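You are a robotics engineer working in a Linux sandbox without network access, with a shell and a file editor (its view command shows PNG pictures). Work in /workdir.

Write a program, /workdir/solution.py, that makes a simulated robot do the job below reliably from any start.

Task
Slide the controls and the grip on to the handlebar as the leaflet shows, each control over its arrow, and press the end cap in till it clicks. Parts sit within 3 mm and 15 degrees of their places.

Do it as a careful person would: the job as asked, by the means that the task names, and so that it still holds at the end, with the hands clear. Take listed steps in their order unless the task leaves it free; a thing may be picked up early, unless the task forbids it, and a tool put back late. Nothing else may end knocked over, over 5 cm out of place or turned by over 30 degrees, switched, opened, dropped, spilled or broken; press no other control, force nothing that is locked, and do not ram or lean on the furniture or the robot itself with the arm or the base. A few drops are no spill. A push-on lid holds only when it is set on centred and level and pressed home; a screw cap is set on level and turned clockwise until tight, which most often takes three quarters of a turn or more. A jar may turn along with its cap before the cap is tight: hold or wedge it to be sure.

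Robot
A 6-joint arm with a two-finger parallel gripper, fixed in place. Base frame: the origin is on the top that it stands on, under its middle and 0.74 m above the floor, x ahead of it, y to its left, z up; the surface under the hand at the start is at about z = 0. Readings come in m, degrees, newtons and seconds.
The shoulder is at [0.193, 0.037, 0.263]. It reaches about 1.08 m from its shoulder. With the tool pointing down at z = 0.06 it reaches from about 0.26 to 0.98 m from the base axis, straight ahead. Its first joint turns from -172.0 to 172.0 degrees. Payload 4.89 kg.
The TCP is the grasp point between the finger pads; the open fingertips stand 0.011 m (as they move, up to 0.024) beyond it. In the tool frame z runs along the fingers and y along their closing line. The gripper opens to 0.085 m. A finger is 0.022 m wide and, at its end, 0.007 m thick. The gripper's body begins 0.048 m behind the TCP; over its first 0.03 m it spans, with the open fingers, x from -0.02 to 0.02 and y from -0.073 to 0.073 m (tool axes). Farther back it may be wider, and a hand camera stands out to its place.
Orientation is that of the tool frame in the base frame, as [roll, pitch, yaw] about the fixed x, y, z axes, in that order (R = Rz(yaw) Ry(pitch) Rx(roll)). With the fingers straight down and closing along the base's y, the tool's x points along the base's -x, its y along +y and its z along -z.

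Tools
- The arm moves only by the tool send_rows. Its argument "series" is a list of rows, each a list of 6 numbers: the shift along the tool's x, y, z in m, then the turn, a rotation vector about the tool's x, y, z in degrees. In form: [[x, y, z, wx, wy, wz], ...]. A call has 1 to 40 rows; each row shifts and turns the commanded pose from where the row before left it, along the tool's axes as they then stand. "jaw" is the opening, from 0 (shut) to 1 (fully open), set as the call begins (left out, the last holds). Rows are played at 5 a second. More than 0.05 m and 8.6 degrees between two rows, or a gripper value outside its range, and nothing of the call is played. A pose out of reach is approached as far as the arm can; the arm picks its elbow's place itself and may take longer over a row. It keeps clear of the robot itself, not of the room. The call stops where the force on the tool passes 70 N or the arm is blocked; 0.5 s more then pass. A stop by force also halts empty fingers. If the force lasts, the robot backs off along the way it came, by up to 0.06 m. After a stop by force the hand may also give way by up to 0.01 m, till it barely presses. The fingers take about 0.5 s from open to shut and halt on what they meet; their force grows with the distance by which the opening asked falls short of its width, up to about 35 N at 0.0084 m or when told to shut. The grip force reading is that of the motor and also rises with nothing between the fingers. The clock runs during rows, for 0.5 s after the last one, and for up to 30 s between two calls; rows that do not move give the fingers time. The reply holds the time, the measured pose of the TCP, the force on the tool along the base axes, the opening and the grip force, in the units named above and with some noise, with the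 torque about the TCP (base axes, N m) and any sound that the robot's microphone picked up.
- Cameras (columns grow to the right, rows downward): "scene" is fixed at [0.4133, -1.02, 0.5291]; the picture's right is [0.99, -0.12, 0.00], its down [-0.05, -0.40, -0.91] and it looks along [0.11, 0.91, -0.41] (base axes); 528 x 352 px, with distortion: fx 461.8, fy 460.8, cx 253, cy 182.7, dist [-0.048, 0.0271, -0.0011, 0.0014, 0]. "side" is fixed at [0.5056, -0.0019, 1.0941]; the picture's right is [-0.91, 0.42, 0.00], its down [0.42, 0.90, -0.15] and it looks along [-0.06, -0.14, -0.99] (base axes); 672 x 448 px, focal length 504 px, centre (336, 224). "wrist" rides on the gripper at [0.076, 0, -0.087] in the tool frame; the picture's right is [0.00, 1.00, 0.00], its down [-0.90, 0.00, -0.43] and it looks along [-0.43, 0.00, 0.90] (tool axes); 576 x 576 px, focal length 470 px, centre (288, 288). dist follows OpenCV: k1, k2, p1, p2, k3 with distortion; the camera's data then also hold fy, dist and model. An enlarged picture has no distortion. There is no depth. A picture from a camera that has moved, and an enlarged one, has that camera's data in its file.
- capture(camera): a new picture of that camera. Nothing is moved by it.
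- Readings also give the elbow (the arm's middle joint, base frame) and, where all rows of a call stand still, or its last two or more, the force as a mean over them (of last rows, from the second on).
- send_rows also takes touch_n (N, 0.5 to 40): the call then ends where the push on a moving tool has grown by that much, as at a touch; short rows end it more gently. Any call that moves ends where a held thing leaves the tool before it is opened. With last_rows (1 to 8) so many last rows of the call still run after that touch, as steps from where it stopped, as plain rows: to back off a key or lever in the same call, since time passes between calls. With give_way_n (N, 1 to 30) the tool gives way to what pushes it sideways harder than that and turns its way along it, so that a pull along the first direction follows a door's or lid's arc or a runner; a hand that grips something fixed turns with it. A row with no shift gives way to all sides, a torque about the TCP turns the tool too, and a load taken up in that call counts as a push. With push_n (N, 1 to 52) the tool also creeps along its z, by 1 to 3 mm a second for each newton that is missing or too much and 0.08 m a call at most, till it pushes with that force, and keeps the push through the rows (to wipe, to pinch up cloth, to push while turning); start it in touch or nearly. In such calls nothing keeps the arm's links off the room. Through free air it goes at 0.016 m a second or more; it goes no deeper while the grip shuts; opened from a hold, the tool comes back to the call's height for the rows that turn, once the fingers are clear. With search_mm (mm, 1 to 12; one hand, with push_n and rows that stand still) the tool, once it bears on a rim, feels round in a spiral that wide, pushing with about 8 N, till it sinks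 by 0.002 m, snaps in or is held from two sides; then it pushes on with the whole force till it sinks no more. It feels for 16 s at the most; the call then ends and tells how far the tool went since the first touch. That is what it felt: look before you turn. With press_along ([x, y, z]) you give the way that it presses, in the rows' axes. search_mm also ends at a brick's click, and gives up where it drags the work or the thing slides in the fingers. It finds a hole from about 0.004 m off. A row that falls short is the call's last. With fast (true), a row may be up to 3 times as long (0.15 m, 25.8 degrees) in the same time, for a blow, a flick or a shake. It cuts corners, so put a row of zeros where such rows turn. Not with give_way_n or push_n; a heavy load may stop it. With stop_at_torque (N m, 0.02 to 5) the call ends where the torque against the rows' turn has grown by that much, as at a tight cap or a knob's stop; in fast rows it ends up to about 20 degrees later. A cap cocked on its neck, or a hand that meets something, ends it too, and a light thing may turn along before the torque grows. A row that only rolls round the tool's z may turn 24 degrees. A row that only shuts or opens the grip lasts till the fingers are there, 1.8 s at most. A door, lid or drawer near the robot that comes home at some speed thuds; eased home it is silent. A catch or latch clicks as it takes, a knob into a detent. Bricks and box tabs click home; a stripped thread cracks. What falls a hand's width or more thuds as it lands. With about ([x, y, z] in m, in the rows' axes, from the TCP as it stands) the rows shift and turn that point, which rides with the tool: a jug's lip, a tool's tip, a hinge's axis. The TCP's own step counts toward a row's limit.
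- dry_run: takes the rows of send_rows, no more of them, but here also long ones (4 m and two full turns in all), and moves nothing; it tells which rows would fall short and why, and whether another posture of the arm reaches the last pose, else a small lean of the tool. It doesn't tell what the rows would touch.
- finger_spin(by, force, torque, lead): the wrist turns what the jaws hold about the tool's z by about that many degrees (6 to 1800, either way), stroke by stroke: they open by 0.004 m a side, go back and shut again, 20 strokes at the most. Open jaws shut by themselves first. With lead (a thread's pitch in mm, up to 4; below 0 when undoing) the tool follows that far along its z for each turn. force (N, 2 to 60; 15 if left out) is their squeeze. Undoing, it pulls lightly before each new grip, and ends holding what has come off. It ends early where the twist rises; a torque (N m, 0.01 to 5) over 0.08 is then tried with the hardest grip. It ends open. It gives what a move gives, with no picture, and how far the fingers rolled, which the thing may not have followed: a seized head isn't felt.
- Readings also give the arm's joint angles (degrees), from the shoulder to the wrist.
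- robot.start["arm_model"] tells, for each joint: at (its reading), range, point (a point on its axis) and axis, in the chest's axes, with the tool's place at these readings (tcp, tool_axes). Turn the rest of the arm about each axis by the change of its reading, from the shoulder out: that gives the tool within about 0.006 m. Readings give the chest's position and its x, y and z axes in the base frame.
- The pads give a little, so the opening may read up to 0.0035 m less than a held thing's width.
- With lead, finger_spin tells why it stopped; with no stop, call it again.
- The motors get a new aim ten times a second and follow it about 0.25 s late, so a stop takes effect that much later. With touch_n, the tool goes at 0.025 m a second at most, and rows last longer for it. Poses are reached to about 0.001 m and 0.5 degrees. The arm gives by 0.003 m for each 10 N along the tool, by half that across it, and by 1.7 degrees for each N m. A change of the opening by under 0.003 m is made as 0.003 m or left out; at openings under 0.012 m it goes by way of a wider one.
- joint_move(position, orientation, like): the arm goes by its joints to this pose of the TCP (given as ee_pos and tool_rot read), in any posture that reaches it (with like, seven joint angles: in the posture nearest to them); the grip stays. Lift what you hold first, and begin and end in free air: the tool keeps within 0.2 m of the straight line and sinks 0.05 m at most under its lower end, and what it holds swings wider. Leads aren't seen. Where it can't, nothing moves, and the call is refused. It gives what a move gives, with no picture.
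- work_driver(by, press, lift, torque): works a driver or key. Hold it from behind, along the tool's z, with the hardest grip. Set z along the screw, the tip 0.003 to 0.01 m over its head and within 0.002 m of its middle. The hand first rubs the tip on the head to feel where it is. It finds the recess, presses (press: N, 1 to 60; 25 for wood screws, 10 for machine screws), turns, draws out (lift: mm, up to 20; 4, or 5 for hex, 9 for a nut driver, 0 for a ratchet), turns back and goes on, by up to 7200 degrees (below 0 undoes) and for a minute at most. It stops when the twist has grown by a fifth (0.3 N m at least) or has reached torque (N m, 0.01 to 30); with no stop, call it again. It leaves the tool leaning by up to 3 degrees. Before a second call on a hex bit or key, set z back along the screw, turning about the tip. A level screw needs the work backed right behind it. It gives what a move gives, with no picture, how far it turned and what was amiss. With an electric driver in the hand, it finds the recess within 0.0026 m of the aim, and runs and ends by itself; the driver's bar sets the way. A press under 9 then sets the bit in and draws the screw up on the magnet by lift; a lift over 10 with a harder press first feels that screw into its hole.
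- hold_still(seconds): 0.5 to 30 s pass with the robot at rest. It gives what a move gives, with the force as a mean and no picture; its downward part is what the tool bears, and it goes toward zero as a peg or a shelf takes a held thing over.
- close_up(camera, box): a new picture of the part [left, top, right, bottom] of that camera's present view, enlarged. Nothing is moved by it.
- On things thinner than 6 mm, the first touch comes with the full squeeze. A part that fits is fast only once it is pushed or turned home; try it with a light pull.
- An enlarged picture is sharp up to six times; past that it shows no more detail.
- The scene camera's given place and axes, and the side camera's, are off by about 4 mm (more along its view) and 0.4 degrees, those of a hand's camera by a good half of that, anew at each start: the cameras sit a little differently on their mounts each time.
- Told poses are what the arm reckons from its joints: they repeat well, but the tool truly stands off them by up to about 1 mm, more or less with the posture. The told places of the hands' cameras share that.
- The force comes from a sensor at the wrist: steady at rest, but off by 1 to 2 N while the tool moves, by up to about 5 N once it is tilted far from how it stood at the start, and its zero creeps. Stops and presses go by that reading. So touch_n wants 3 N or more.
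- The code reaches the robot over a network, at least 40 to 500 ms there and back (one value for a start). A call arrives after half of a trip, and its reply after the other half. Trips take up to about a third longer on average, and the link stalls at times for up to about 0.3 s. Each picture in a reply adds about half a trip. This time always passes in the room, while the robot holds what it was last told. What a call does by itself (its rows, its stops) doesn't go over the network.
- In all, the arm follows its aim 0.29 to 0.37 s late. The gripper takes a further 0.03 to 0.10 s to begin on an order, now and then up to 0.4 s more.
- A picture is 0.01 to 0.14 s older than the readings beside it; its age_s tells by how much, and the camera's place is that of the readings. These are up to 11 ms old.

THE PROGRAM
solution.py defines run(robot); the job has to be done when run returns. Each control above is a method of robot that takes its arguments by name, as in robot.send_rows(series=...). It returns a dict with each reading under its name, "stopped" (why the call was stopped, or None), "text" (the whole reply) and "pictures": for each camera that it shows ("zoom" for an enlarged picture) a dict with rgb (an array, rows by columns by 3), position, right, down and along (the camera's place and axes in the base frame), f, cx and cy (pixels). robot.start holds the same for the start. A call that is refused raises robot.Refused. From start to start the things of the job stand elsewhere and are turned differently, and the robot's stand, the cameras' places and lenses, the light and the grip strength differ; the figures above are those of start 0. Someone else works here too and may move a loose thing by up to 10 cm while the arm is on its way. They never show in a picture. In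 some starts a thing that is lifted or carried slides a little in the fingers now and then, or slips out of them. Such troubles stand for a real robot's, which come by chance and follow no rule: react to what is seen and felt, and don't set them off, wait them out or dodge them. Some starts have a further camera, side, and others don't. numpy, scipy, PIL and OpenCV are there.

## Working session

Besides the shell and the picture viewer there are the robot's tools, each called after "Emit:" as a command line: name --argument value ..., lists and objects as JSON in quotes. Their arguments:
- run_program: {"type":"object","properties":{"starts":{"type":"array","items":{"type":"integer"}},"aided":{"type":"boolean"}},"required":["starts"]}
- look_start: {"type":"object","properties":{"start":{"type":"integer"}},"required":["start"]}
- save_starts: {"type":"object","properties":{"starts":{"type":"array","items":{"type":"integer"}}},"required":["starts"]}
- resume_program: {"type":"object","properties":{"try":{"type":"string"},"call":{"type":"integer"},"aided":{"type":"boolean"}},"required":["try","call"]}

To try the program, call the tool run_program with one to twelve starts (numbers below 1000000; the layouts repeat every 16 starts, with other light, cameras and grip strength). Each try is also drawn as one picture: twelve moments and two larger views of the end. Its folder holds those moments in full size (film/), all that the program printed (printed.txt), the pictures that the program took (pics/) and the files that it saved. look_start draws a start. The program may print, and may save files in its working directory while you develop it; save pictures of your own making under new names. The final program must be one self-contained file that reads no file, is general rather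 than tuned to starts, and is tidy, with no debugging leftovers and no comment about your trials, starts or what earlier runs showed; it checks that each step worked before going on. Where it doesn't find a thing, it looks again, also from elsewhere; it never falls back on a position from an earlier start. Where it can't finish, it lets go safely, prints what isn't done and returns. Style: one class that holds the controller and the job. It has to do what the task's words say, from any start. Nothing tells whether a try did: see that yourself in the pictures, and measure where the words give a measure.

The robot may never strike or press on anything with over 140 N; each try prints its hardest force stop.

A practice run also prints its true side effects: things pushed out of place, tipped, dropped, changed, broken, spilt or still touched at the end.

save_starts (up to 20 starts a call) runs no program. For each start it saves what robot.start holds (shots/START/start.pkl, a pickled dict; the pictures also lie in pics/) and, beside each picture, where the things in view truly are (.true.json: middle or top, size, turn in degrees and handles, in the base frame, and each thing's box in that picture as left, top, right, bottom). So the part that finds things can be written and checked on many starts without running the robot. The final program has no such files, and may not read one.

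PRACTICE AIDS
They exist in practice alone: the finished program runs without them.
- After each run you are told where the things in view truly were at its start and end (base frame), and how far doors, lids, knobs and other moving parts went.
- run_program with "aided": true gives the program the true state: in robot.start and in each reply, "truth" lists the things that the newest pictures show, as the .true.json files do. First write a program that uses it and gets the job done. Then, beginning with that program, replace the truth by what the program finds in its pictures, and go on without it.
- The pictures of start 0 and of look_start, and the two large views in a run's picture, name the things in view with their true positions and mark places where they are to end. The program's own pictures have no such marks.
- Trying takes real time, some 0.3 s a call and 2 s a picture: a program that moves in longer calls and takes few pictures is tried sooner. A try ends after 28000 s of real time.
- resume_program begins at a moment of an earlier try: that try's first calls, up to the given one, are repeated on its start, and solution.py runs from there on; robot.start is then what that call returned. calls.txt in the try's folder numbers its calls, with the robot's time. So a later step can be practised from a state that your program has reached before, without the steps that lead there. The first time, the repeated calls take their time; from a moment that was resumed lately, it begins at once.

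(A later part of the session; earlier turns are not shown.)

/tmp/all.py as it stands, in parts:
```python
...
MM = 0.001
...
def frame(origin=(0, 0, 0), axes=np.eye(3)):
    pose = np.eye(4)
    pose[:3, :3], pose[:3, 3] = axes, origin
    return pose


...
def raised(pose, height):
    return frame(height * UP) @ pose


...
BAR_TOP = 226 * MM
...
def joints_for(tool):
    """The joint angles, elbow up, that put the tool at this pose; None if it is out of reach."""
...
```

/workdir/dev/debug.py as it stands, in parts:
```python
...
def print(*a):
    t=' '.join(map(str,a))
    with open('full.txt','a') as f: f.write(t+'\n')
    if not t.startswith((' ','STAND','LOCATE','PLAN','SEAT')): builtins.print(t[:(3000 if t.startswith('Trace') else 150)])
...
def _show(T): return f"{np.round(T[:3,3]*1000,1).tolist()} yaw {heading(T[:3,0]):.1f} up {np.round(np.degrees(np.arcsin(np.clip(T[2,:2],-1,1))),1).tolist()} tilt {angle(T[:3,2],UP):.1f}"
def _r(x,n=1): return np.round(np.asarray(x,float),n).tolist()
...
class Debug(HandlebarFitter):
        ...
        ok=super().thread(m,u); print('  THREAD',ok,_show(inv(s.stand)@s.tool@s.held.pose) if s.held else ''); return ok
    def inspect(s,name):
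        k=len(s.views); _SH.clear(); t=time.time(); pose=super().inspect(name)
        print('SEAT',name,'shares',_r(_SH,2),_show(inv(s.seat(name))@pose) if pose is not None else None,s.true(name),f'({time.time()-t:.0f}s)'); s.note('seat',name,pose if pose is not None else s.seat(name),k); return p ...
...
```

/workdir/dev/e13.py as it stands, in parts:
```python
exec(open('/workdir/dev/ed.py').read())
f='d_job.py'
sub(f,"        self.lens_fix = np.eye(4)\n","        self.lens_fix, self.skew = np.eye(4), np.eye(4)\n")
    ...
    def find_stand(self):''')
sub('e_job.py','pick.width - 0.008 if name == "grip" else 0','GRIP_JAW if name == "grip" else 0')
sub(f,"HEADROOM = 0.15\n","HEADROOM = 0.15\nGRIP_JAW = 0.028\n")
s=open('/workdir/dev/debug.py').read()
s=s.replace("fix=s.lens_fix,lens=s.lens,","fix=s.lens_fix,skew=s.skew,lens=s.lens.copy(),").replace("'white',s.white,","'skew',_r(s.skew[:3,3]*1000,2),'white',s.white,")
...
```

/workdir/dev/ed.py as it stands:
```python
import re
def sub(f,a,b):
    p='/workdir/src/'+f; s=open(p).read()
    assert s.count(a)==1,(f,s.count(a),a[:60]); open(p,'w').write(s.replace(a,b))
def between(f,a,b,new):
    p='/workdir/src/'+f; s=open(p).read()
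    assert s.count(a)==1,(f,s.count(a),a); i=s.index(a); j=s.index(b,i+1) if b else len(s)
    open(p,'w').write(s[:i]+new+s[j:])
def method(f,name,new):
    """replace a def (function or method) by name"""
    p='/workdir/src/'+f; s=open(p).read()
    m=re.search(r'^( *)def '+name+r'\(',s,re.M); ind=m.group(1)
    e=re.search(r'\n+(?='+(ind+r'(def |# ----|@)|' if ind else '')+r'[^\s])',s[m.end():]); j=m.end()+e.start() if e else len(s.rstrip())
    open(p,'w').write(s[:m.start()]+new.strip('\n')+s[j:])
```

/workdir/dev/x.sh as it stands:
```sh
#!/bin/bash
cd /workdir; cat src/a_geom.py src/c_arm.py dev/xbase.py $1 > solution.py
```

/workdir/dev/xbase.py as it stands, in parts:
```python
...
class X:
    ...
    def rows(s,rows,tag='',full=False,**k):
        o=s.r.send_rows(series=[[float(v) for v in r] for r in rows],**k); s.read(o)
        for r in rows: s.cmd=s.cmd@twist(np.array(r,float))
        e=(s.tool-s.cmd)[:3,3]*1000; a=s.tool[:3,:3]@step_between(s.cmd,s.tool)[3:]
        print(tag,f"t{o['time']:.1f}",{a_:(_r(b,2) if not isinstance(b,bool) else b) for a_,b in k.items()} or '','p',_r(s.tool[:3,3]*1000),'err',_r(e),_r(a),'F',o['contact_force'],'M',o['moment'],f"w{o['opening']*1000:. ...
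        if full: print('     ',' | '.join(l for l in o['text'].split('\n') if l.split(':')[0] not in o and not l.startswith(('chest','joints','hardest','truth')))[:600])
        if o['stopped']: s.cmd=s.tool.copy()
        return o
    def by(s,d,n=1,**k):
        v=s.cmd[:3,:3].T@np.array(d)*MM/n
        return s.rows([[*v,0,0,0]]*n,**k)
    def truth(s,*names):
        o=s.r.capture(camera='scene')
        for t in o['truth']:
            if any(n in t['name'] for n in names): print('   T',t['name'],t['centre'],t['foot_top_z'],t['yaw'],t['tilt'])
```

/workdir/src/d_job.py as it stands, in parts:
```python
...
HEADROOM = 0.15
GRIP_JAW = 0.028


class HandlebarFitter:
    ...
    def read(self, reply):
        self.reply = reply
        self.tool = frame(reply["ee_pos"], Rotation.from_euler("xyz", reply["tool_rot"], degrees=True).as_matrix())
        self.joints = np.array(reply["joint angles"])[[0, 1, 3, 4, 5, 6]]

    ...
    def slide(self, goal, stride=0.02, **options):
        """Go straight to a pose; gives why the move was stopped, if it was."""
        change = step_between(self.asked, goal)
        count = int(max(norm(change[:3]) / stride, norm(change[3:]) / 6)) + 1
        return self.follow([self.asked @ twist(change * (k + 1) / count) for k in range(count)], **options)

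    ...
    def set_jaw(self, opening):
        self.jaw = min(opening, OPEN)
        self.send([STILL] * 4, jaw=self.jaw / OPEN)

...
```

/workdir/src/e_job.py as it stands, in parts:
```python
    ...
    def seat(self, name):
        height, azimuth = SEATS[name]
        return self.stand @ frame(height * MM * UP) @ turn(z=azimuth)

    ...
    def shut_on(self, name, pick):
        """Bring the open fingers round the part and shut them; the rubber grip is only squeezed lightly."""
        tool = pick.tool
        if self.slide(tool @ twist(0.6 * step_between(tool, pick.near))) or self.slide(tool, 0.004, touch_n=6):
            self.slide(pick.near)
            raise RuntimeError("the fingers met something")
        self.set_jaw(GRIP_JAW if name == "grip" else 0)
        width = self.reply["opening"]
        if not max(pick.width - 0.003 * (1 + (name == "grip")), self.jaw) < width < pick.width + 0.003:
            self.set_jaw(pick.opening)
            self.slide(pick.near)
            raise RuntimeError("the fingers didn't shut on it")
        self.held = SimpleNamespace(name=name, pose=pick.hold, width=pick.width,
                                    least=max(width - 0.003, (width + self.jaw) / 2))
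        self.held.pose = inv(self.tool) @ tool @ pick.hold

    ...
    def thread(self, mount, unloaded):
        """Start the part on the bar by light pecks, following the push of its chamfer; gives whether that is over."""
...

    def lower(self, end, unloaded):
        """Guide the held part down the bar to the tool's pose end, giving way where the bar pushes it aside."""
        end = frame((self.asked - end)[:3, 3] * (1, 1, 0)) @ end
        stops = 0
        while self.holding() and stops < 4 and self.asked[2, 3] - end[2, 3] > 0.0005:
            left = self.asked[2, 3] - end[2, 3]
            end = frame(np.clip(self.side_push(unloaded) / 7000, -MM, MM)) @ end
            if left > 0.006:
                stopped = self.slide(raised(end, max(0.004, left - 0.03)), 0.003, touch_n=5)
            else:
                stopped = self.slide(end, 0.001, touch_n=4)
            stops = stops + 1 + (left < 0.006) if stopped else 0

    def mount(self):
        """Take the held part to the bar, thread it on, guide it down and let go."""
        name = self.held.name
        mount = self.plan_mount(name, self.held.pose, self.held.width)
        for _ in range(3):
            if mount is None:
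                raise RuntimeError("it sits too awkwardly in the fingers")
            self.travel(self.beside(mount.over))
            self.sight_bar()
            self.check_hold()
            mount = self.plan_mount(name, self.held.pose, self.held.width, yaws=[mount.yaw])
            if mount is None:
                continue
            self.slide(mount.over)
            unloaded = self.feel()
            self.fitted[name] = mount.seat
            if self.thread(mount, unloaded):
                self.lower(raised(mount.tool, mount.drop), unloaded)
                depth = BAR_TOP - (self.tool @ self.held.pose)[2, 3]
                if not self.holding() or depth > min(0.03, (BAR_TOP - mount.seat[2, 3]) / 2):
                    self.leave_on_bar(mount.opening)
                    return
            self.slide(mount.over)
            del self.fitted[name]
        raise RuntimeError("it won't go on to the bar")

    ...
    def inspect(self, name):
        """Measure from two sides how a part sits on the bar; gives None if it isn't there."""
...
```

```bash
cd /workdir && cat dev/xbase.py; cat > dev/x6.py <<'E'
def run(robot):
    x=X(robot)
    def jaw(w):
        x.rows([[0]*6]*4,jaw=w/85,tag=f'JAW {w}'); print('     force',x.o['gripper_force'])
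    jaw(21)
    for p in ((561.5,-158.4),(560.0,-158.4),(561.5,-160.4),(562.5,-157.6),(561.5,-158.4)):
        x.by(np.array([*p,324])-x.cmd[:3,3]*1000,2,tag='above')
        x.by((0,0,-35),35,touch_n=3,tag='  touch')
        jaw(30)
        x.by((0,0,-4),4,tag='  push'); print('     force',x.o['gripper_force'])
        x.by((0,0,-4),4,tag='  push'); print('     force',x.o['gripper_force'])
        x.truth('rubber')
        jaw(21)
        x.by((0,0,-5),5,touch_n=5,tag='  test')
        x.truth('rubber')
        x.by((0,0,324-x.cmd[2,3]*1000),5,tag='  lift'); x.truth('rubber')
E
bash dev/x.sh dev/x6.py
```

```text
def _r(x,n=1): return np.round(np.asarray(x,float),n).tolist()
class X:
    def __init__(s,robot): s.r=robot; s.read(robot.start); s.cmd=s.tool.copy()
    def read(s,o):
        s.o=o; s.tool=frame(o["ee_pos"], Rotation.from_euler("xyz", o["tool_rot"], degrees=True).as_matrix())
    def rows(s,rows,tag='',full=False,**k):
        o=s.r.send_rows(series=[[float(v) for v in r] for r in rows],**k); s.read(o)
        for r in rows: s.cmd=s.cmd@twist(np.array(r,float))
        e=(s.tool-s.cmd)[:3,3]*1000; a=s.tool[:3,:3]@step_between(s.cmd,s.tool)[3:]
        print(tag,f"t{o['time']:.1f}",{a_:(_r(b,2) if not isinstance(b,bool) else b) for a_,b in k.items()} or '','p',_r(s.tool[:3,3]*1000),'err',_r(e),_r(a),'F',o['contact_force'],'M',o['moment'],f"w{o['opening']*1000:.1f}",(o['stopped'] or '')[:70],o.get('heard') or '')
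        if full: print('     ',' | '.join(l for l in o['text'].split('\n') if l.split(':')[0] not in o and not l.startswith(('chest','joints','hardest','truth')))[:600])
        if o['stopped']: s.cmd=s.tool.copy()
        return o
    def by(s,d,n=1,**k):
        v=s.cmd[:3,:3].T@np.array(d)*MM/n
        return s.rows([[*v,0,0,0]]*n,**k)
    def truth(s,*names):
        o=s.r.capture(camera='scene')
        for t in o['truth']:
            if any(n in t['name'] for n in names): print('   T',t['name'],t['centre'],t['foot_top_z'],t['yaw'],t['tilt'])
```

Emit:
resume_program --try "runs/020_start0" --call 34 --aided true

```text
start 0: the program ran to its end; ended at 121 s after 56 calls; force stops 0; side effects: cockpit grip is still touched; picture: runs/024_start0/film.png
truly, at the start (base frame, m): clip-on display middle [0.342, -0.015, 0.026], turned 90.0 degrees; bike bell middle [0.594, -0.356, 0.022], turned -163.0 degrees; cut-out brake lever middle [0.416, 0.06, 0.073], turned 102.0 degrees; blue paddle throttle middle [0.701, -0.386, 0.02], turned -98.0 degrees; grip collar middle [0.722, -0.07, 0.005], turned -52.0 degrees; rubber grip middle [0.828, -0.302, 0.054], turned -123.0 degrees; bar end cap middle [0.648, -0.233, 0.021], turned 125.0 degrees
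truly, at the end (base frame, m): clip-on display middle [0.342, -0.015, 0.026], turned 90.0 degrees; bike bell middle [0.594, -0.356, 0.022], turned -163.0 degrees; cut-out brake lever middle [0.416, 0.06, 0.073], turned 102.0 degrees; blue paddle throttle middle [0.701, -0.386, 0.02], turned -98.0 degrees; grip collar middle [0.722, -0.07, 0.005], turned -52.0 degrees; rubber grip middle [0.561, -0.158, 0.269], turned -172.0 degrees; bar end cap middle [0.648, -0.233, 0.021], turned 125.0 degrees; handlebar stand middle [0.562, -0.159, 0.118], turned -45.0 degrees; handlebar kit board middle [0.555, -0.166, 0.005], turned -45.0 degrees; handlebar leaflet middle [0.524, 0.22, 0.133], turned -46.0 degrees
err [0.2, 0.0, 0.9] [0.4, -0.4, -0.0] F [-1.0, -0.2, -0.7] M [-0.02, -0.06, -0.01] w32.0  
     force 6.0
  push t97.7  p [562.0, -157.8, 316.6] err [-0.1, 0.5, 0.5] [0.4, -0.6, 0.0] F [-0.4, 0.0, -0.7] M [-0.05, -0.04, 0.01] w32.0  
     force 5.9
  push t99.1  p [562.0, -157.9, 313.0] err [-0.1, 0.4, 0.9] [0.5, -0.5, -0.0] F [-0.7, 0.0, -0.3] M [-0.03, -0.08, 0.0] w32.0  
     force 5.7
   T rubber grip [0.562, -0.158, 0.257] [0.211, 0.303] -172.0 2
JAW 21 t100.7 {'jaw': 0.25} p [562.0, -157.9, 312.8] err [-0.1, 0.4, 0.7] [0.5, -0.5, -0.0] F [-0.5, 0.2, -0.5] M [-0.05, -0.07, 0.0] w32.0  
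     force 32.6
  test t102.3 {'touch_n': 5.0} p [562.2, -158.0, 308.0] err [0.1, 0.3, 0.9] [0.4, -0.6, 0.0] F [-0.4, -0.1, -0.3] M [0.02, -0.05, 0.02] w32.0  
   T rubber grip [0.562, -0.158, 0.252] [0.206, 0.298] -172.0 2
  lift t104.1  p [561.7, -157.8, 324.3] err [-0.4, 0.5, 0.3] [0.4, -0.6, 0.0] F [-0.5, 0.1, -1.0] M [0.02, -0.08, -0.02] w32.0  
   T rubber grip [0.561, -0.157, 0.268] [0.222, 0.314] -172.0 2
above t105.2  p [561.7, -157.8, 324.1] err [0.2, 0.6, 0.1] [0.4, -0.6, 0.0] F [-0.6, 0.3, -0.5] M [-0.02, -0.09, -0.02] w32.0  
  touch t111.1 {'touch_n': 3.0} p [562.0, -158.3, 300.7] err [0.5, 0.1, 11.7] [0.4, -0.6, 0.0] F [0.2, -0.4, -2.2] M [-0.03, -0.04, -0.01] w32.0 stopped in row 27: the force on the tool changed by as much as was ask 
JAW 30 t112.6 {'jaw': 0.35} p [562.0, -158.2, 301.5] err [0.0, 0.1, 0.8] [0.0, -0.0, -0.0] F [0.0, 0.3, -0.6] M [-0.01, -0.01, 0.0] w32.0  
     force 5.6
  push t114.0  p [561.9, -158.5, 298.4] err [-0.1, -0.2, 1.7] [0.0, -0.0, -0.0] F [0.2, -0.4, 1.7] M [0.0, -0.02, 0.0] w32.0  
     force 5.0
  push t115.5  p [562.3, -158.5, 295.5] err [0.3, -0.2, 2.8] [-0.1, -0.0, -0.0] F [-0.5, -1.6, 4.2] M [-0.05, -0.09, -0.01] w32.0  
     force 5.4
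   T rubber grip [0.562, -0.158, 0.24] [0.194, 0.285] -172.0 2
JAW 21 t117.2 {'jaw': 0.25} p [562.0, -158.7, 295.2] err [0.0, -0.4, 2.5] [-0.1, -0.2, 0.0] F [0.3, -0.4, 3.9] M [0.08, -0.17, -0.01] w32.0  
     force 32.8
  test t118.9 {'touch_n': 5.0} p [562.3, -158.7, 293.1] err [0.3, -0.4, 5.4] [-0.1, -0.0, -0.1] F [0.0, -1.0, -0.5] M [0.04, -0.12, -0.01] w32.0 stopped in row 5: the force on the tool changed by as much as was aske 
   T rubber grip [0.562, -0.158, 0.237] [0.192, 0.283] -172.0 2
  lift t120.7  p [561.7, -157.8, 324.4] err [-0.6, 0.9, 0.4] [-0.0, 0.0, 0.1] F [-0.3, -0.1, -0.7] M [0.02, -0.05, -0.02] w32.0  
   T rubber grip [0.561, -0.158, 0.269] [0.223, 0.315] -172.0 2
```

```bash
cd /workdir && cut -c1-200 runs/024_start0/printed.txt | head -50
```

```text
JAW 21 t52.5 {'jaw': 0.25} p [562.4, -160.3, 335.7] err [0.1, -0.1, 0.8] [-0.0, 0.0, -0.0] F [0.2, 0.2, -0.4] M [-0.01, 0.02, 0.01] w25.7  
     force 15.5
above t53.5  p [561.4, -159.0, 324.8] err [-0.1, -0.6, 0.8] [-0.0, 0.0, -0.0] F [0.0, 0.3, -0.8] M [-0.03, 0.0, 0.01] w25.7  
  touch t56.0 {'touch_n': 3.0} p [561.2, -158.6, 317.8] err [-0.3, -0.2, 28.8] [-0.0, 0.0, -0.0] F [0.0, 0.1, 0.3] M [0.01, -0.01, 0.01] w25.7 stopped in row 9: the force on the tool changed by as muc
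JAW 30 t57.4 {'jaw': 0.35} p [561.2, -158.6, 317.5] err [0.0, 0.0, -0.3] [-0.0, 0.0, -0.0] F [-0.1, 0.2, -0.7] M [0.0, -0.02, 0.01] w30.7  
     force 1.8
  push t58.9  p [561.1, -158.6, 313.9] err [-0.1, 0.0, 0.1] [-0.0, 0.0, -0.0] F [-0.3, 0.3, 0.2] M [-0.03, -0.01, 0.02] w30.7  
     force 2.4
  push t60.3  p [561.3, -158.8, 309.5] err [0.1, -0.2, -0.3] [-0.0, 0.0, -0.0] F [0.0, 0.0, -0.3] M [0.03, 0.0, 0.02] w30.7  
     force 2.3
   T rubber grip [0.561, -0.158, 0.262] [0.216, 0.307] -172.0 2
JAW 21 t62.1 {'jaw': 0.25} p [561.3, -158.8, 309.3] err [0.1, -0.2, -0.5] [-0.0, 0.0, -0.0] F [0.2, -0.3, -0.1] M [0.05, 0.02, 0.02] w32.0  
     force 34.7
  test t63.7 {'touch_n': 5.0} p [561.5, -158.8, 304.6] err [0.3, -0.2, -0.2] [-0.0, 0.0, -0.0] F [0.2, 0.2, -0.5] M [-0.01, 0.0, 0.02] w32.0  
   T rubber grip [0.561, -0.158, 0.257] [0.211, 0.303] -172.0 2
  lift t65.5  p [561.1, -158.7, 323.5] err [-0.1, -0.1, -0.5] [0.1, -0.1, -0.0] F [0.8, 0.0, -3.0] M [0.02, -0.07, -0.03] w30.4  
   T rubber grip [0.561, -0.158, 0.267] [0.221, 0.313] -172.0 2
above t66.7  p [560.3, -158.3, 323.5] err [0.3, 0.1, -0.5] [0.1, -0.4, -0.0] F [1.4, -0.1, -1.6] M [0.04, -0.17, -0.02] w31.4  
  touch t69.8 {'touch_n': 3.0} p [560.2, -158.4, 313.3] err [0.2, 0.0, 24.3] [0.0, -0.3, -0.0] F [0.1, -0.3, -0.3] M [0.06, -0.01, 0.01] w32.0 stopped in row 13: the force on the tool changed by as mu
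JAW 30 t71.2 {'jaw': 0.35} p [560.2, -158.4, 313.3] err [0.0, 0.0, 0.0] [-0.0, 0.0, -0.0] F [-0.2, 0.2, -0.7] M [-0.02, -0.06, 0.0] w32.0  
     force 5.2
  push t72.7  p [560.2, -158.2, 309.7] err [0.0, 0.2, 0.4] [-0.0, 0.0, -0.0] F [-0.3, 0.0, -0.6] M [0.0, -0.04, 0.01] w32.0  
     force 5.1
  push t74.1  p [560.6, -158.3, 305.4] err [0.4, 0.1, 0.1] [-0.0, 0.0, -0.0] F [-0.2, 0.2, 0.5] M [-0.03, -0.11, 0.01] w32.0  
     force 5.5
   T rubber grip [0.561, -0.158, 0.25] [0.203, 0.296] -172.0 3
JAW 21 t75.9 {'jaw': 0.25} p [560.6, -158.2, 305.4] err [0.4, 0.2, 0.1] [-0.0, 0.0, -0.0] F [-0.3, 0.3, 0.0] M [-0.06, -0.05, 0.01] w32.0  
     force 32.6
  test t77.5 {'touch_n': 5.0} p [560.7, -158.5, 304.1] err [0.5, -0.1, 3.8] [-0.0, 0.0, -0.0] F [0.2, -0.3, -0.8] M [0.0, -0.02, 0.0] w32.0 stopped in row 5: the force on the tool changed by as much a
   T rubber grip [0.561, -0.158, 0.248] [0.202, 0.294] -172.0 3
  lift t79.2  p [560.6, -158.3, 324.5] err [-0.1, 0.2, 0.5] [-0.0, 0.0, -0.0] F [-0.2, 0.0, -1.0] M [0.03, -0.04, -0.03] w32.0  
   T rubber grip [0.561, -0.158, 0.268] [0.222, 0.315] -172.0 3
above t80.4  p [561.2, -160.3, 324.0] err [-0.3, 0.1, 0.0] [0.4, 0.0, -0.0] F [-0.5, 2.4, -0.8] M [0.18, -0.04, 0.01] w32.0  
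  touch t82.3 {'touch_n': 3.0} p [561.3, -160.2, 320.4] err [-0.2, 0.2, 31.4] [0.2, -0.1, -0.0] F [-0.6, 1.3, -0.7] M [0.06, -0.1, 0.02] w32.0 stopped in row 7: the force on the tool changed by as muc
JAW 30 t83.7 {'jaw': 0.35} p [561.5, -159.9, 320.4] err [0.2, 0.3, 0.0] [-0.5, -0.1, -0.0] F [-0.2, 0.7, -0.5] M [0.05, -0.18, 0.01] w32.0  
     force 5.7
  push t85.2  p [561.5, -160.5, 316.9] err [0.2, -0.3, 0.5] [-0.6, -0.0, -0.0] F [-0.5, 0.2, -0.6] M [0.02, -0.11, 0.0] w32.0  
     force 5.3
  push t86.6  p [561.6, -160.8, 311.9] err [0.3, -0.6, -0.5] [-0.6, 0.1, -0.0] F [-0.5, 0.1, -0.5] M [0.0, -0.09, 0.0] w32.0  
     force 5.5
   T rubber grip [0.561, -0.159, 0.256] [0.21, 0.301] -172.0 1
JAW 21 t88.4 {'jaw': 0.25} p [561.5, -160.6, 312.6] err [0.2, -0.4, 0.2] [-0.1, -0.0, 0.0] F [-0.5, -0.3, -0.5] M [0.05, -0.09, 0.01] w32.0  
     force 32.0
  test t90.0 {'touch_n': 5.0} p [561.7, -160.8, 306.9] err [0.4, -0.6, -0.5] [-0.1, -0.1, -0.0] F [-0.5, 0.4, 0.0] M [-0.04, -0.08, 0.01] w32.0  
   T rubber grip [0.561, -0.159, 0.251] [0.206, 0.296] -172.0 1
  lift t91.8  p [561.0, -160.4, 324.0] err [-0.3, -0.2, 0.0] [-0.1, -0.0, 0.0] F [-0.5, 0.0, -0.7] M [0.02, -0.09, -0.02] w32.0  
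   T rubber grip [0.561, -0.159, 0.268] [0.222, 0.313] -172.0 2
above t93.0  p [562.1, -158.9, 323.4] err [-0.4, -1.3, -0.6] [-0.8, 0.3, -0.1] F [-0.9, -2.2, -0.8] M [-0.25, -0.02, -0.03] w32.0  
  touch t94.8 {'touch_n': 3.0} p [562.1, -158.3, 320.1] err [-0.4, -0.7, 31.1] [-0.8, 0.6, -0.1] F [-0.9, -0.8, -0.8] M [0.08, -0.08, -0.01] w32.0 stopped in row 6: the force on the tool changed by as
JAW 30 t96.2 {'jaw': 0.35} p [562.3, -158.3, 321.0] err [0.2, 0.0, 0.9] [0.4, -0.4, -0.0] F [-1.0, -0.2, -0.7] M [-0.02, -0.06, -0.01] w32.0  
```

```bash
cd /workdir && cat > /tmp/e.py <<'E'
exec(open('/workdir/dev/ed.py').read())
sub('d_job.py','GRIP_JAW = 0.028\n','# Openings asked for on the rubber grip: one that flattens it for a firm hold, one that leaves it round.\nFIRM, EASED = 0.021, 0.030\n')
sub('e_job.py','self.set_jaw(GRIP_JAW if name == "grip" else 0)','self.set_jaw(FIRM if name == "grip" else 0)')
sub('e_job.py','the rubber grip is only squeezed lightly.','the rubber grip is only squeezed part of the way.')
sub('e_job.py','if not max(pick.width - 0.003 * (1 + (name == "grip")), self.jaw) < width < pick.width + 0.003:','if not (FIRM + 0.002 if name == "grip" else pick.width - 0.003) < width < pick.width + 0.003:')
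sub('e_job.py','''    def lower(self, end, unloaded):''','''    def thread_grip(self, mount, offset):
        """Stand the grip on the bar's end, let it spring round and push it on; the bar inside then keeps it round."""
        entry = frame(offset) @ raised(mount.tool, BAR_TOP - mount.seat[2, 3])
        self.slide(raised(entry, 0.0045), 0.006)
        self.slide(raised(entry, -0.003), 0.0007, touch_n=3)
        self.set_jaw(EASED)
        pushed = raised(entry, self.tool[2, 3] - entry[2, 3] - 0.009)
        for _ in range(3):
            if not self.slide(pushed, 0.001):
                break
        self.set_jaw(FIRM)
        if self.reply["opening"] < 0.029:
            self.held.pose = inv(self.tool) @ entry @ self.held.pose
            return False
        self.set_jaw(EASED)
        return True

    def lower(self, end, unloaded):''')
sub('e_job.py','''        for _ in range(3):
            if mount is None:''','''        for nudge in (0, 1, -1):
            if mount is None:''')
sub('e_job.py','''            if self.thread(mount, unloaded):
''','''            if self.thread_grip(mount, nudge * MM * mount.tool[:3, 0]) if name == "grip" else self.thread(mount, unloaded):
''')
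sub('e_job.py','stopped = self.slide(raised(end, max(0.004, left - 0.03)), 0.003, touch_n=5)','stopped = self.slide(raised(end, max(0.004, left - 0.025)), 0.003, touch_n=5)')
E
python3 /tmp/e.py && python3 - <<'E'
p='/workdir/dev/debug.py'; s=open(p).read()
s=s.replace("    def inspect(s,name):","    def thread_grip(s,m,o):\n        print(f'  MOUNT cost {m.cost:.1f} drop {m.drop*1000:.0f} q',_r(joints_for(m.tool),0)); ok=super().thread_grip(m,o); print('  THREAD',ok,_show(inv(s.stand)@s.tool@s.held.pose)); return ok\n    def inspect(s,name):")
open(p,'w').write(s)
E
bash dev/build.sh
```

```text
1655 solution.py
```

Emit:
run_program --starts '[0,3]' --aided true

```text
start 0: the program ran to its end; ended at 817 s after 444 calls; force stops 0; side effects: none; picture: runs/025_start0/film.png
truly, at the start (base frame, m): clip-on display middle [0.342, -0.015, 0.026], turned 90.0 degrees; bike bell middle [0.594, -0.356, 0.022], turned -163.0 degrees; cut-out brake lever middle [0.416, 0.06, 0.073], turned 102.0 degrees; blue paddle throttle middle [0.701, -0.386, 0.02], turned -98.0 degrees; grip collar middle [0.722, -0.07, 0.005], turned -52.0 degrees; rubber grip middle [0.828, -0.302, 0.054], turned -123.0 degrees; bar end cap middle [0.648, -0.233, 0.021], turned 125.0 degrees
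truly, at the end (base frame, m): clip-on display middle [0.557, -0.164, 0.066], turned -44.0 degrees; bike bell middle [0.549, -0.146, 0.082], turned -134.0 degrees; cut-out brake lever middle [0.414, -0.04, 0.047], turned -135.0 degrees; blue paddle throttle middle [0.701, -0.386, 0.02], turned -98.0 degrees; grip collar middle [0.722, -0.07, 0.005], turned -52.0 degrees; rubber grip middle [0.828, -0.302, 0.054], turned -123.0 degrees; bar end cap middle [0.648, -0.233, 0.021], turned 125.0 degrees; handlebar stand middle [0.562, -0.159, 0.118], turned -45.0 degrees; handlebar kit board middle [0.555, -0.166, 0.005], turned -45.0 degrees; handlebar leaflet middle [0.524, 0.22, 0.133], turned -46.0 degrees
display: it isn't in the fingers as it should be
display: its outline doesn't fit
display: its outline doesn't fit
display: its outline doesn't fit
display: its outline doesn't fit
display: it isn't in the fingers as it should be
lever: the arm didn't arrive (stopped in row 14: the held thing left the tool; the commanded pose is now the measured one)
lever: its outline doesn't fit
lever: its outline doesn't fit
lever: its outline doesn't fit
lever: its outline doesn't fit
lever: its outline doesn't fit
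lever: its outline doesn't fit
lever: its outline doesn't fit
lever: its outline doesn't fit
lever: its outline doesn't fit
lever: its outline doesn't fit
lever: its outline doesn't fit
lever: its outline doesn't fit
Not done: the lever isn't fitted: its outline doesn't fit
END real 997 cpu 121 calls 444 pictures 190 sim 816.8

start 3: the program ran to its end; ended at 871 s after 433 calls; force stops 0; side effects: none; picture: runs/025_start3/film.png
truly, at the start (base frame, m): clip-on display middle [0.301, -0.313, 0.026], turned 71.0 degrees; bike bell middle [0.177, -0.305, 0.013], turned 175.0 degrees; cut-out brake lever middle [0.325, -0.207, 0.073], turned -165.0 degrees; blue paddle throttle middle [0.25, -0.691, 0.02], turned 72.0 degrees; grip collar middle [0.336, -0.599, 0.014], turned -137.0 degrees; rubber grip middle [0.374, -0.727, 0.054], turned -38.0 degrees; bar end cap middle [0.442, -0.56, 0.021], turned 108.0 degrees; handlebar stand middle [0.335, -0.46, 0.118], turned -90.0 degrees; handlebar kit board middle [0.325, -0.46, 0.005], turned -90.0 degrees
truly, at the end (base frame, m): clip-on display middle [0.329, -0.462, 0.066], turned -91.0 degrees; bike bell middle [0.336, -0.444, 0.082], turned -180.0 degrees; cut-out brake lever middle [0.36, -0.46, 0.147], turned 89.0 degrees; blue paddle throttle middle [0.336, -0.477, 0.114], turned 1.0 degrees; grip collar middle [0.336, -0.462, 0.13], turned -77.0 degrees; rubber grip middle [0.336, -0.462, 0.18], turned -98.0 degrees; bar end cap middle [0.336, -0.462, 0.224], turned -18.0 degrees
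cap: it sits too awkwardly in the fingers
cap: the arm didn't arrive (None)
cap: the arm didn't arrive (None)
cap: the arm didn't arrive (None)
cap: it isn't to be seen
cap: it isn't to be seen
cap: it isn't to be seen
cap: it isn't to be seen
cap: it isn't to be seen
Not done: the cap isn't fitted: it isn't to be seen
END real 1115 cpu 69 calls 433 pictures 134 sim 871.0
```

```bash
cd /workdir && awk '/FIT grip/{p=1} p' runs/025_start3/full.txt | cut -c1-210 | head -150
```

```text
  FIT grip call 231 t 502.3
    #232 t507 n13  p[373.4, -727.6, 242.9] F[-1.0, -0.4, 0.4] w85.0   
  spot time 0.0 pic 233
    #235 t510 n10  p[294.8, -772.8, 195.9] F[0.6, 0.2, 0.8] w85.0   
    #237 t514 n13  p[329.6, -647.0, 195.3] F[-0.3, -1.6, 0.6] w85.0   
LOCATE grip merit 0.85 share 0.91 [374.1, -727.2, 9.4] yaw 1.7 up [-0.0, -0.0] tilt 0.0 TRUE [374.0, -727.0] z[9.0, 99.0] yaw -128.0 tilt 0 (0.0s)
PLAN grip cost -20.0 lean 0 az 7 w 32.6 open 49 q [-76.0, 52.0, 66.0, 118.0, 90.0, -78.0] direct (0.5s)
    #239 t516 n4 {'jaw': 0.57} p[329.7, -647.0, 195.1] F[-0.4, -1.5, 0.5] w48.4   
    #240 t519 n9  p[374.2, -727.1, 159.2] F[-0.2, 0.1, 0.2] w48.4   
    #242 t520 n2  p[374.2, -727.2, 135.3] F[-0.4, 0.2, 0.1] w48.4   
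    #243 t523 n9 {'touch_n': 6.0} p[374.3, -727.1, 99.3] F[-0.5, 0.2, 0.6] w48.4   
    #244 t526 n4 {'jaw': 0.25} p[374.0, -727.3, 100.0] F[-0.2, 0.3, 2.8] w25.0   
  TAKE share [0.99] shift [-0.3, -0.3, 0.2] w 0.025
    #245 t527 n5  p[373.8, -727.1, 148.6] F[-0.3, 0.0, -1.2] w25.0   
  HOLD grip change [0.1, -0.3, -0.2, 0.1, -0.1, 0.1] shares [0.96] in tool [0.2, -0.5, 90.6] axis -0.2 [373.8, -727.6, 58.0] yaw 1.8 up [-0.0, 0.2] tilt 0.2 TRUE [374.0, -727.0] z[57.0, 147.0] yaw -128.0 tilt 0
    #247 t531 n12  p[375.8, -459.0, 336.4] F[-0.3, 0.2, -0.6] w25.0   
  BAR moved [-0.67, -0.67] share 1.0
  HOLD grip change [0.0, -0.0, -0.1, -0.0, 0.1, -0.0] shares [0.9] in tool [0.2, -0.5, 90.7] axis -0.1 [375.1, -459.2, 245.7] yaw -59.8 up [-0.2, 0.0] tilt 0.2 TRUE [376.0, -459.0] z[245.0, 335.0] yaw 170.0 til
    #250 t533 n3  p[335.7, -459.8, 336.4] F[0.4, 0.1, -0.2] w25.0   
    #251 t534 n3  p[335.7, -459.9, 336.5] F[0.3, 0.5, -0.5] w25.0   
  MOUNT cost 0.0 drop 0 q [-74.0, 12.0, 111.0, 123.0, 90.0, -14.0]
    #252 t536 n3  p[335.3, -459.9, 321.0] F[-0.5, -0.2, -0.6] w25.0   
    #253 t538 n11 {'touch_n': 3.0} p[335.5, -460.0, 317.2] F[-0.3, -0.3, 0.5] w25.0 STOP row 10: touch  
    #254 t540 n4 {'jaw': 0.35} p[335.5, -460.0, 317.1] F[-0.3, -0.3, -0.4] w30.8   
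    #255 t543 n10  p[335.5, -459.8, 308.0] F[0.0, 0.1, 0.2] w30.8   
    #256 t545 n4 {'jaw': 0.25} p[335.5, -459.8, 307.8] F[-0.2, 0.2, 0.7] w32.0   
    #257 t546 n4 {'jaw': 0.35} p[335.6, -459.8, 307.7] F[-0.4, 0.2, 0.2] w32.0   
  THREAD True [0.5, 1.2, 217.0] yaw 29.9 up [0.5, 0.1] tilt 0.5
    #258 t549 n9 {'touch_n': 5.0} p[335.0, -460.1, 282.8] F[-0.3, -0.1, -0.1] w32.0   
    #259 t551 n9 {'touch_n': 5.0} p[335.0, -459.7, 266.4] F[-0.6, 0.3, 0.3] w32.0 STOP row 8: touch  
    #260 t552 n9 {'touch_n': 5.0} p[334.8, -459.8, 265.9] F[-0.4, 0.3, -0.2] w32.0 STOP row 3: touch  
    #261 t554 n9 {'touch_n': 5.0} p[335.4, -459.8, 264.7] F[0.1, -0.1, -0.3] w32.0 STOP row 3: touch  
    #262 t555 n9 {'touch_n': 5.0} p[335.2, -459.9, 263.9] F[-0.5, 0.5, -0.4] w32.0 STOP row 3: touch  
    #263 t557 n4 {'jaw': 0.48} p[335.2, -459.9, 264.0] F[-0.3, 0.3, -0.3] w41.0   
    #264 t559 n7  p[335.2, -459.6, 324.5] F[-0.5, 0.6, -0.1] w41.0   
    #265 t561 n7  p[238.5, -404.7, 317.0] F[-0.3, -1.1, 1.3] w41.0   
    #266 t563 n4 {'jaw': 1.0} p[238.7, -404.9, 317.1] F[0.2, -0.9, 1.4] w85.0   
    #268 t567 n13  p[278.3, -556.4, 316.8] F[-0.4, 0.6, -0.5] w85.0   
SEAT grip shares [0.62, 0.64, 0.55, 0.41, 0.4, 0.36] [0.5, 0.9, 0.2] yaw -2.7 up [0.4, -0.3] tilt 0.5 TRUE [336.0, -460.0] z[135.0, 225.0] yaw 172.0 tilt 0 (10s)
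  FIT cap call 270 t 566.8
    #271 t570 n7  p[440.0, -559.0, 209.2] F[-0.9, -0.6, -1.2] w85.0   
  spot time 0.0 pic 272
    #274 t573 n6  p[378.5, -622.4, 161.5] F[-0.1, 0.2, -0.2] w85.0   
    #276 t579 n25  p[497.8, -466.9, 210.8] F[-0.3, -0.7, -0.4] w85.0   
LOCATE cap merit 0.99 share 0.76 [442.1, -560.1, 9.5] yaw -2.0 up [0.0, 0.0] tilt 0.0 TRUE [442.0, -560.0] z[9.0, 33.0] yaw 18.0 tilt 0 (0.4s)
PLAN cap cost -6.4 lean -0 az 38 w 32.0 open 48 q [-67.0, 43.0, 93.0, 136.0, 90.0, -65.0] direct (0.8s)
    #278 t582 n4 {'jaw': 0.56} p[497.8, -466.9, 211.0] F[-0.2, -1.0, -0.5] w48.4   
    #279 t587 n19  p[442.5, -560.4, 106.6] F[-0.4, -0.1, 0.3] w48.4   
    #281 t588 n2  p[442.8, -560.8, 83.5] F[-0.5, -0.1, 0.5] w48.4   
    #282 t591 n10 {'touch_n': 6.0} p[442.6, -560.8, 47.4] F[-0.1, 0.4, 0.1] w48.4   
    #283 t593 n4 {'jaw': 0.0} p[442.6, -560.8, 47.3] F[0.0, 0.3, -0.2] w32.0   
  TAKE share [0.52] shift [-0.3, -0.6, -0.0] w 0.032
    #284 t595 n5  p[442.4, -560.3, 97.1] F[-0.5, 0.5, -0.8] w32.0   
  HOLD cap change [-0.6, -0.8, -1.5, -0.6, 15.3, 0.1] shares [0.74, 0.73, 0.72, 0.73, 0.73, 0.0, 0.76, 0.39, 0.79] in tool [1.2, -0.6, 39.3] axis 0.4 [441.1, -561.0, 57.8] yaw -2.0 up [-15.3, -0.6] tilt 15.3 TR
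cap: it sits too awkwardly in the fingers
    #286 t600 n14  p[256.9, -609.2, 97.0] F[-0.1, -0.6, 0.9] w32.0   
    #287 t601 n4  p[256.0, -610.1, 59.7] F[0.3, -0.2, 0.8] w32.0   
    #288 t605 n13 {'touch_n': 3.5} p[255.4, -609.8, 47.6] F[-0.9, -0.3, 2.2] w32.0   
    #289 t607 n4 {'jaw': 0.49} p[255.3, -609.7, 47.0] F[0.0, -0.1, 0.8] w42.5   
    #290 t609 n7  p[239.7, -609.9, 106.0] F[0.1, -0.5, -0.1] w42.5   
    #291 t611 n6  p[263.0, -608.9, 209.7] F[-0.3, 0.5, -1.8] w42.5   
    #292 t613 n4 {'jaw': 1.0} p[262.9, -608.9, 210.1] F[-0.1, 0.0, -1.8] w84.6   
  spot time 0.0 pic 293
    #295 t615 n6  p[173.5, -610.0, 163.4] F[0.5, -0.6, 0.6] w84.6   
    #297 t619 n14  p[241.1, -699.2, 162.1] F[-0.2, 0.4, -1.2] w84.6   
LOCATE cap merit 0.98 share 0.77 [265.1, -610.1, 9.2] yaw 5.2 up [0.0, 0.0] tilt 0.0 TRUE [265.0, -610.0] z[9.0, 33.0] yaw 17.0 tilt 0 (0.4s)
PLAN cap cost -4.9 lean 7 az -0 w 32.0 open 48 q [-82.0, 40.0, 104.0, 149.0, 94.0, -147.0] direct (0.6s)
    #299 t622 n4 {'jaw': 0.56} p[241.0, -699.3, 162.2] F[-0.2, 0.2, -1.3] w48.0   
    #300 t625 n9  p[268.8, -601.4, 107.7] F[-0.3, 0.0, -0.2] w48.0   
    #302 t626 n2  p[267.1, -604.3, 83.9] F[-0.4, -0.4, 0.3] w48.0   
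    #303 t629 n10 {'touch_n': 6.0} p[265.1, -607.7, 47.8] F[-0.3, -0.4, 0.0] w48.0   
    #304 t631 n4 {'jaw': 0.0} p[265.6, -608.6, 48.1] F[-0.1, -0.7, 0.4] w31.6   
  TAKE share [0.69] shift [0.3, -0.0, -0.0] w 0.0316
    #305 t633 n5  p[265.5, -608.5, 97.6] F[-0.7, -0.5, -0.8] w31.6   
  HOLD cap change [0.1, -0.1, -3.4, 0.3, 11.8, 0.1] shares [0.88] in tool [-4.1, -0.7, 42.2] axis -0.2 [265.4, -610.0, 55.2] yaw 65.3 up [-11.8, 0.4] tilt 11.8 TRUE [265.0, -610.0] z[58.0, 83.0] yaw 17.0 tilt 1
    #307 t638 n19  p[370.5, -453.2, 287.7] F[0.0, -0.2, -0.2] w31.6   
  BAR moved [-0.06, -0.29] share 1.0
  HOLD cap change [-1.0, 0.0, 0.8, 0.2, 1.2, -0.0] shares [0.83] in tool [-3.2, -0.6, 41.3] axis -0.4 [373.1, -459.1, 246.7] yaw -59.9 up [-1.0, 0.3] tilt 1.1 TRUE [372.0, -457.0] z[245.0, 277.0] yaw -107.0 til
    #310 t639 n2  p[331.0, -454.1, 287.0] F[-0.1, 0.2, -0.3] w31.6   
    #311 t641 n3  p[331.2, -454.0, 286.9] F[-0.3, -0.1, -0.5] w31.6   
  MOUNT cost 0.1 drop 0 lean 6 az -154 q [-74.0, 7.0, 114.0, 126.0, 89.0, -15.0]
    #312 t642 n3  p[331.4, -454.1, 271.6] F[-0.3, -0.3, 0.1] w31.6   
    #313 t646 n18 {'touch_n': 3.5} p[331.6, -454.3, 262.1] F[1.5, -0.8, 0.2] w31.6 STOP row 17: touch  
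    #314 t648 n6 {'touch_n': 3.5} p[331.8, -454.4, 260.3] F[1.0, -1.6, 0.2] w31.6 STOP row 6: touch  
  THREAD True [0.5, 0.3, 219.5] yaw 29.9 up [0.1, -0.0] tilt 0.1
    #315 t650 n2 {'touch_n': 5.0} p[332.1, -454.9, 258.2] F[1.5, -2.5, 1.3] w31.6   
    #316 t651 n5 {'touch_n': 4.0} p[332.1, -454.9, 256.4] F[1.1, -1.3, 0.1] w31.6 STOP row 5: touch  
    #317 t652 n4 {'touch_n': 4.0} p[332.1, -454.9, 256.5] F[3.0, -2.0, 0.1] w31.6 STOP row 3: touch  
    #318 t654 n4 {'jaw': 0.47} p[331.4, -454.0, 256.6] F[-0.1, -0.8, -0.5] w40.6   
    #319 t656 n7  p[328.9, -448.9, 316.6] F[-0.1, -0.5, -0.5] w40.6   
    #320 t659 n6  p[335.8, -349.2, 361.8] F[-0.9, -1.8, 0.0] w40.6   
    #321 t660 n4 {'jaw': 1.0} p[335.8, -349.2, 361.7] F[-0.8, -1.7, 0.1] w85.0   
    #323 t664 n13  p[445.1, -461.3, 360.6] F[-0.5, 0.0, -2.1] w85.0   
SEAT cap shares [0.56, 0.56, 0.54, 0.55] [-0.7, 0.5, 6.6] yaw 5.7 up [4.4, 4.4] tilt 6.3 TRUE [335.0, -459.0] z[214.0, 246.0] yaw -108.0 tilt 11 (8s)
    #326 t667 n4 {'jaw': 0.0} p[445.1, -461.3, 360.6] F[-0.4, 0.2, -2.0] w0.0   
    #327 t669 n5  p[334.0, -460.2, 286.6] F[0.1, -0.1, -0.5] w0.0   
    #328 t672 n13 {'touch_n': 4.0} p[334.2, -460.6, 261.9] F[0.1, 0.2, 0.2] w0.0   
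    #329 t676 n15 {'push_n': 15.0} p[334.1, -460.4, 260.2] F[-1.9, 4.1, 16.2] w0.0  HEARD snap 
    #330 t680 n15 {'push_n': 30.0} p[334.2, -460.7, 260.1] F[-0.8, 4.1, 29.5] w0.0   
    #331 t683 n15 {'push_n': 45.0} p[334.0, -461.4, 260.2] F[-2.0, 7.5, 43.4] w0.0   
    #332 t685 n4  p[333.8, -460.1, 307.2] F[-0.3, 0.4, -0.9] w0.0   
    #333 t687 n5  p[442.8, -432.8, 341.2] F[-1.1, -0.4, -2.1] w0.0   
cap: the arm didn't arrive (None)
    #334 t688 n2  p[441.3, -432.5, 360.5] F[-0.1, -0.5, -2.0] w0.0   
    #335 t690 n4 {'jaw': 1.0} p[441.3, -432.5, 360.3] F[0.1, -0.3, -1.9] w85.0   
    #337 t694 n14  p[306.2, -352.4, 360.3] F[-0.7, -1.4, 0.7] w85.0   
SEAT cap shares [0.52, 0.51, 0.53, 0.31] [-0.5, 0.0, 0.7] yaw 9.5 up [-0.2, -0.6] tilt 0.6 TRUE [335.0, -461.0] z[212.0, 236.0] yaw -108.0 tilt 0 (7s)
    #340 t697 n4 {'jaw': 0.0} p[306.3, -352.4, 360.2] F[-0.8, -1.5, 0.9] w0.0   
    #341 t699 n5  p[333.8, -460.5, 279.9] F[-0.1, 0.5, -0.1] w0.0   
    #342 t702 n13 {'touch_n': 4.0} p[333.7, -460.0, 260.4] F[-0.3, 0.0, 1.0] w0.0 STOP row 13: touch  
    #343 t706 n15 {'push_n': 15.0} p[333.8, -460.0, 260.3] F[-2.0, 4.5, 16.9] w0.0   
    #344 t710 n15 {'push_n': 30.0} p[333.9, -460.4, 260.2] F[-2.9, 7.0, 28.9] w0.0   
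    #345 t714 n15 {'push_n': 45.0} p[334.5, -461.0, 260.0] F[-3.6, 9.8, 44.6] w0.0   
    #346 t715 n4  p[333.8, -459.8, 300.7] F[-0.4, -0.1, -0.7] w0.0   
    #347 t717 n5  p[363.2, -352.9, 341.6] F[-1.2, -1.9, -0.4] w0.0   
cap: the arm didn't arrive (None)
    #348 t718 n2  p[364.1, -353.2, 360.6] F[-0.4, -1.4, -0.6] w0.0   
    #349 t720 n4 {'jaw': 1.0} p[364.0, -353.2, 360.5] F[-0.9, -1.2, -0.6] w85.0   
    #351 t724 n13  p[442.6, -490.1, 360.0] F[-0.3, 0.7, -1.8] w85.0   
SEAT cap shares [0.54, 0.54, 0.52, 0.29] [0.4, 0.7, 0.5] yaw -2.0 up [-0.5, -0.2] tilt 0.6 TRUE [336.0, -461.0] z[212.0, 236.0] yaw -108.0 tilt 0 (7s)
    #354 t727 n4 {'jaw': 0.0} p[442.6, -490.0, 360.0] F[0.0, 0.8, -1.9] w0.0   
    #355 t729 n5  p[334.7, -460.6, 280.1] F[0.3, -0.3, 0.3] w0.0   
    #356 t732 n13 {'touch_n': 4.0} p[334.4, -461.3, 260.4] F[-0.1, 0.1, 0.8] w0.0 STOP row 13: touch  
    #357 t736 n15 {'push_n': 15.0} p[334.5, -461.4, 260.3] F[-1.2, 4.1, 16.5] w0.0   
    #358 t740 n15 {'push_n': 30.0} p[334.7, -461.6, 260.2] F[-2.9, 4.6, 30.0] w0.0   
    #359 t744 n15 {'push_n': 45.0} p[335.0, -462.2, 260.2] F[-4.2, 8.1, 43.9] w0.0   
    #360 t745 n4  p[334.2, -459.8, 300.6] F[0.5, 0.1, -0.6] w0.0   
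    #361 t747 n5  p[441.6, -432.0, 341.9] F[-1.3, -0.3, -2.4] w0.0   
cap: the arm didn't arrive (None)
    #362 t748 n2  p[442.1, -432.9, 360.2] F[-0.8, -0.3, -2.0] w0.0   
    #363 t750 n4 {'jaw': 1.0} p[442.1, -432.8, 360.2] F[-0.7, -0.5, -1.7] w85.0   
    #365 t754 n14  p[306.2, -354.1, 359.5] F[-0.3, -1.4, 0.6] w85.0   
SEAT cap shares [0.5, 0.49, 0.48, 0.31] None TRUE [336.0, -462.0] z[212.0, 236.0] yaw -108.0 tilt 0 (7s)
    #368 t758 n11  p[348.5, -277.4, 386.4] F[0.0, -0.2, 0.2] w85.0   
  spot time 0.0 pic 369
    #370 t761 n10  p[322.1, -672.1, 386.4] F[0.1, -0.2, 1.0] w85.0   
  spot time 0.0 pic 371
    #372 t764 n7  p[155.0, -541.2, 377.7] F[0.0, -0.3, -0.1] w85.0   
  spot time 0.0 pic 373
    #374 t768 n16  p[538.0, -409.0, 357.9] F[-0.4, -0.2, -0.6] w85.0   
  spot time 0.1 pic 375
    #376 t772 n12  p[313.5, -241.7, 368.6] F[0.1, -0.4, 0.1] w85.0   
  spot time 0.0 pic 377
    #378 t776 n16  p[425.2, -671.0, 357.5] F[0.4, 0.0, -0.2] w85.0   
  spot time 0.0 pic 379
    #380 t779 n9  p[167.0, -741.0, 377.2] F[0.3, 0.0, -0.2] w85.0   
  spot time 0.0 pic 381
cap: it isn't to be seen
    #382 t782 n11  p[335.4, -372.2, 378.5] F[0.3, 0.2, -1.2] w85.0   
  spot time 0.0 pic 383
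```

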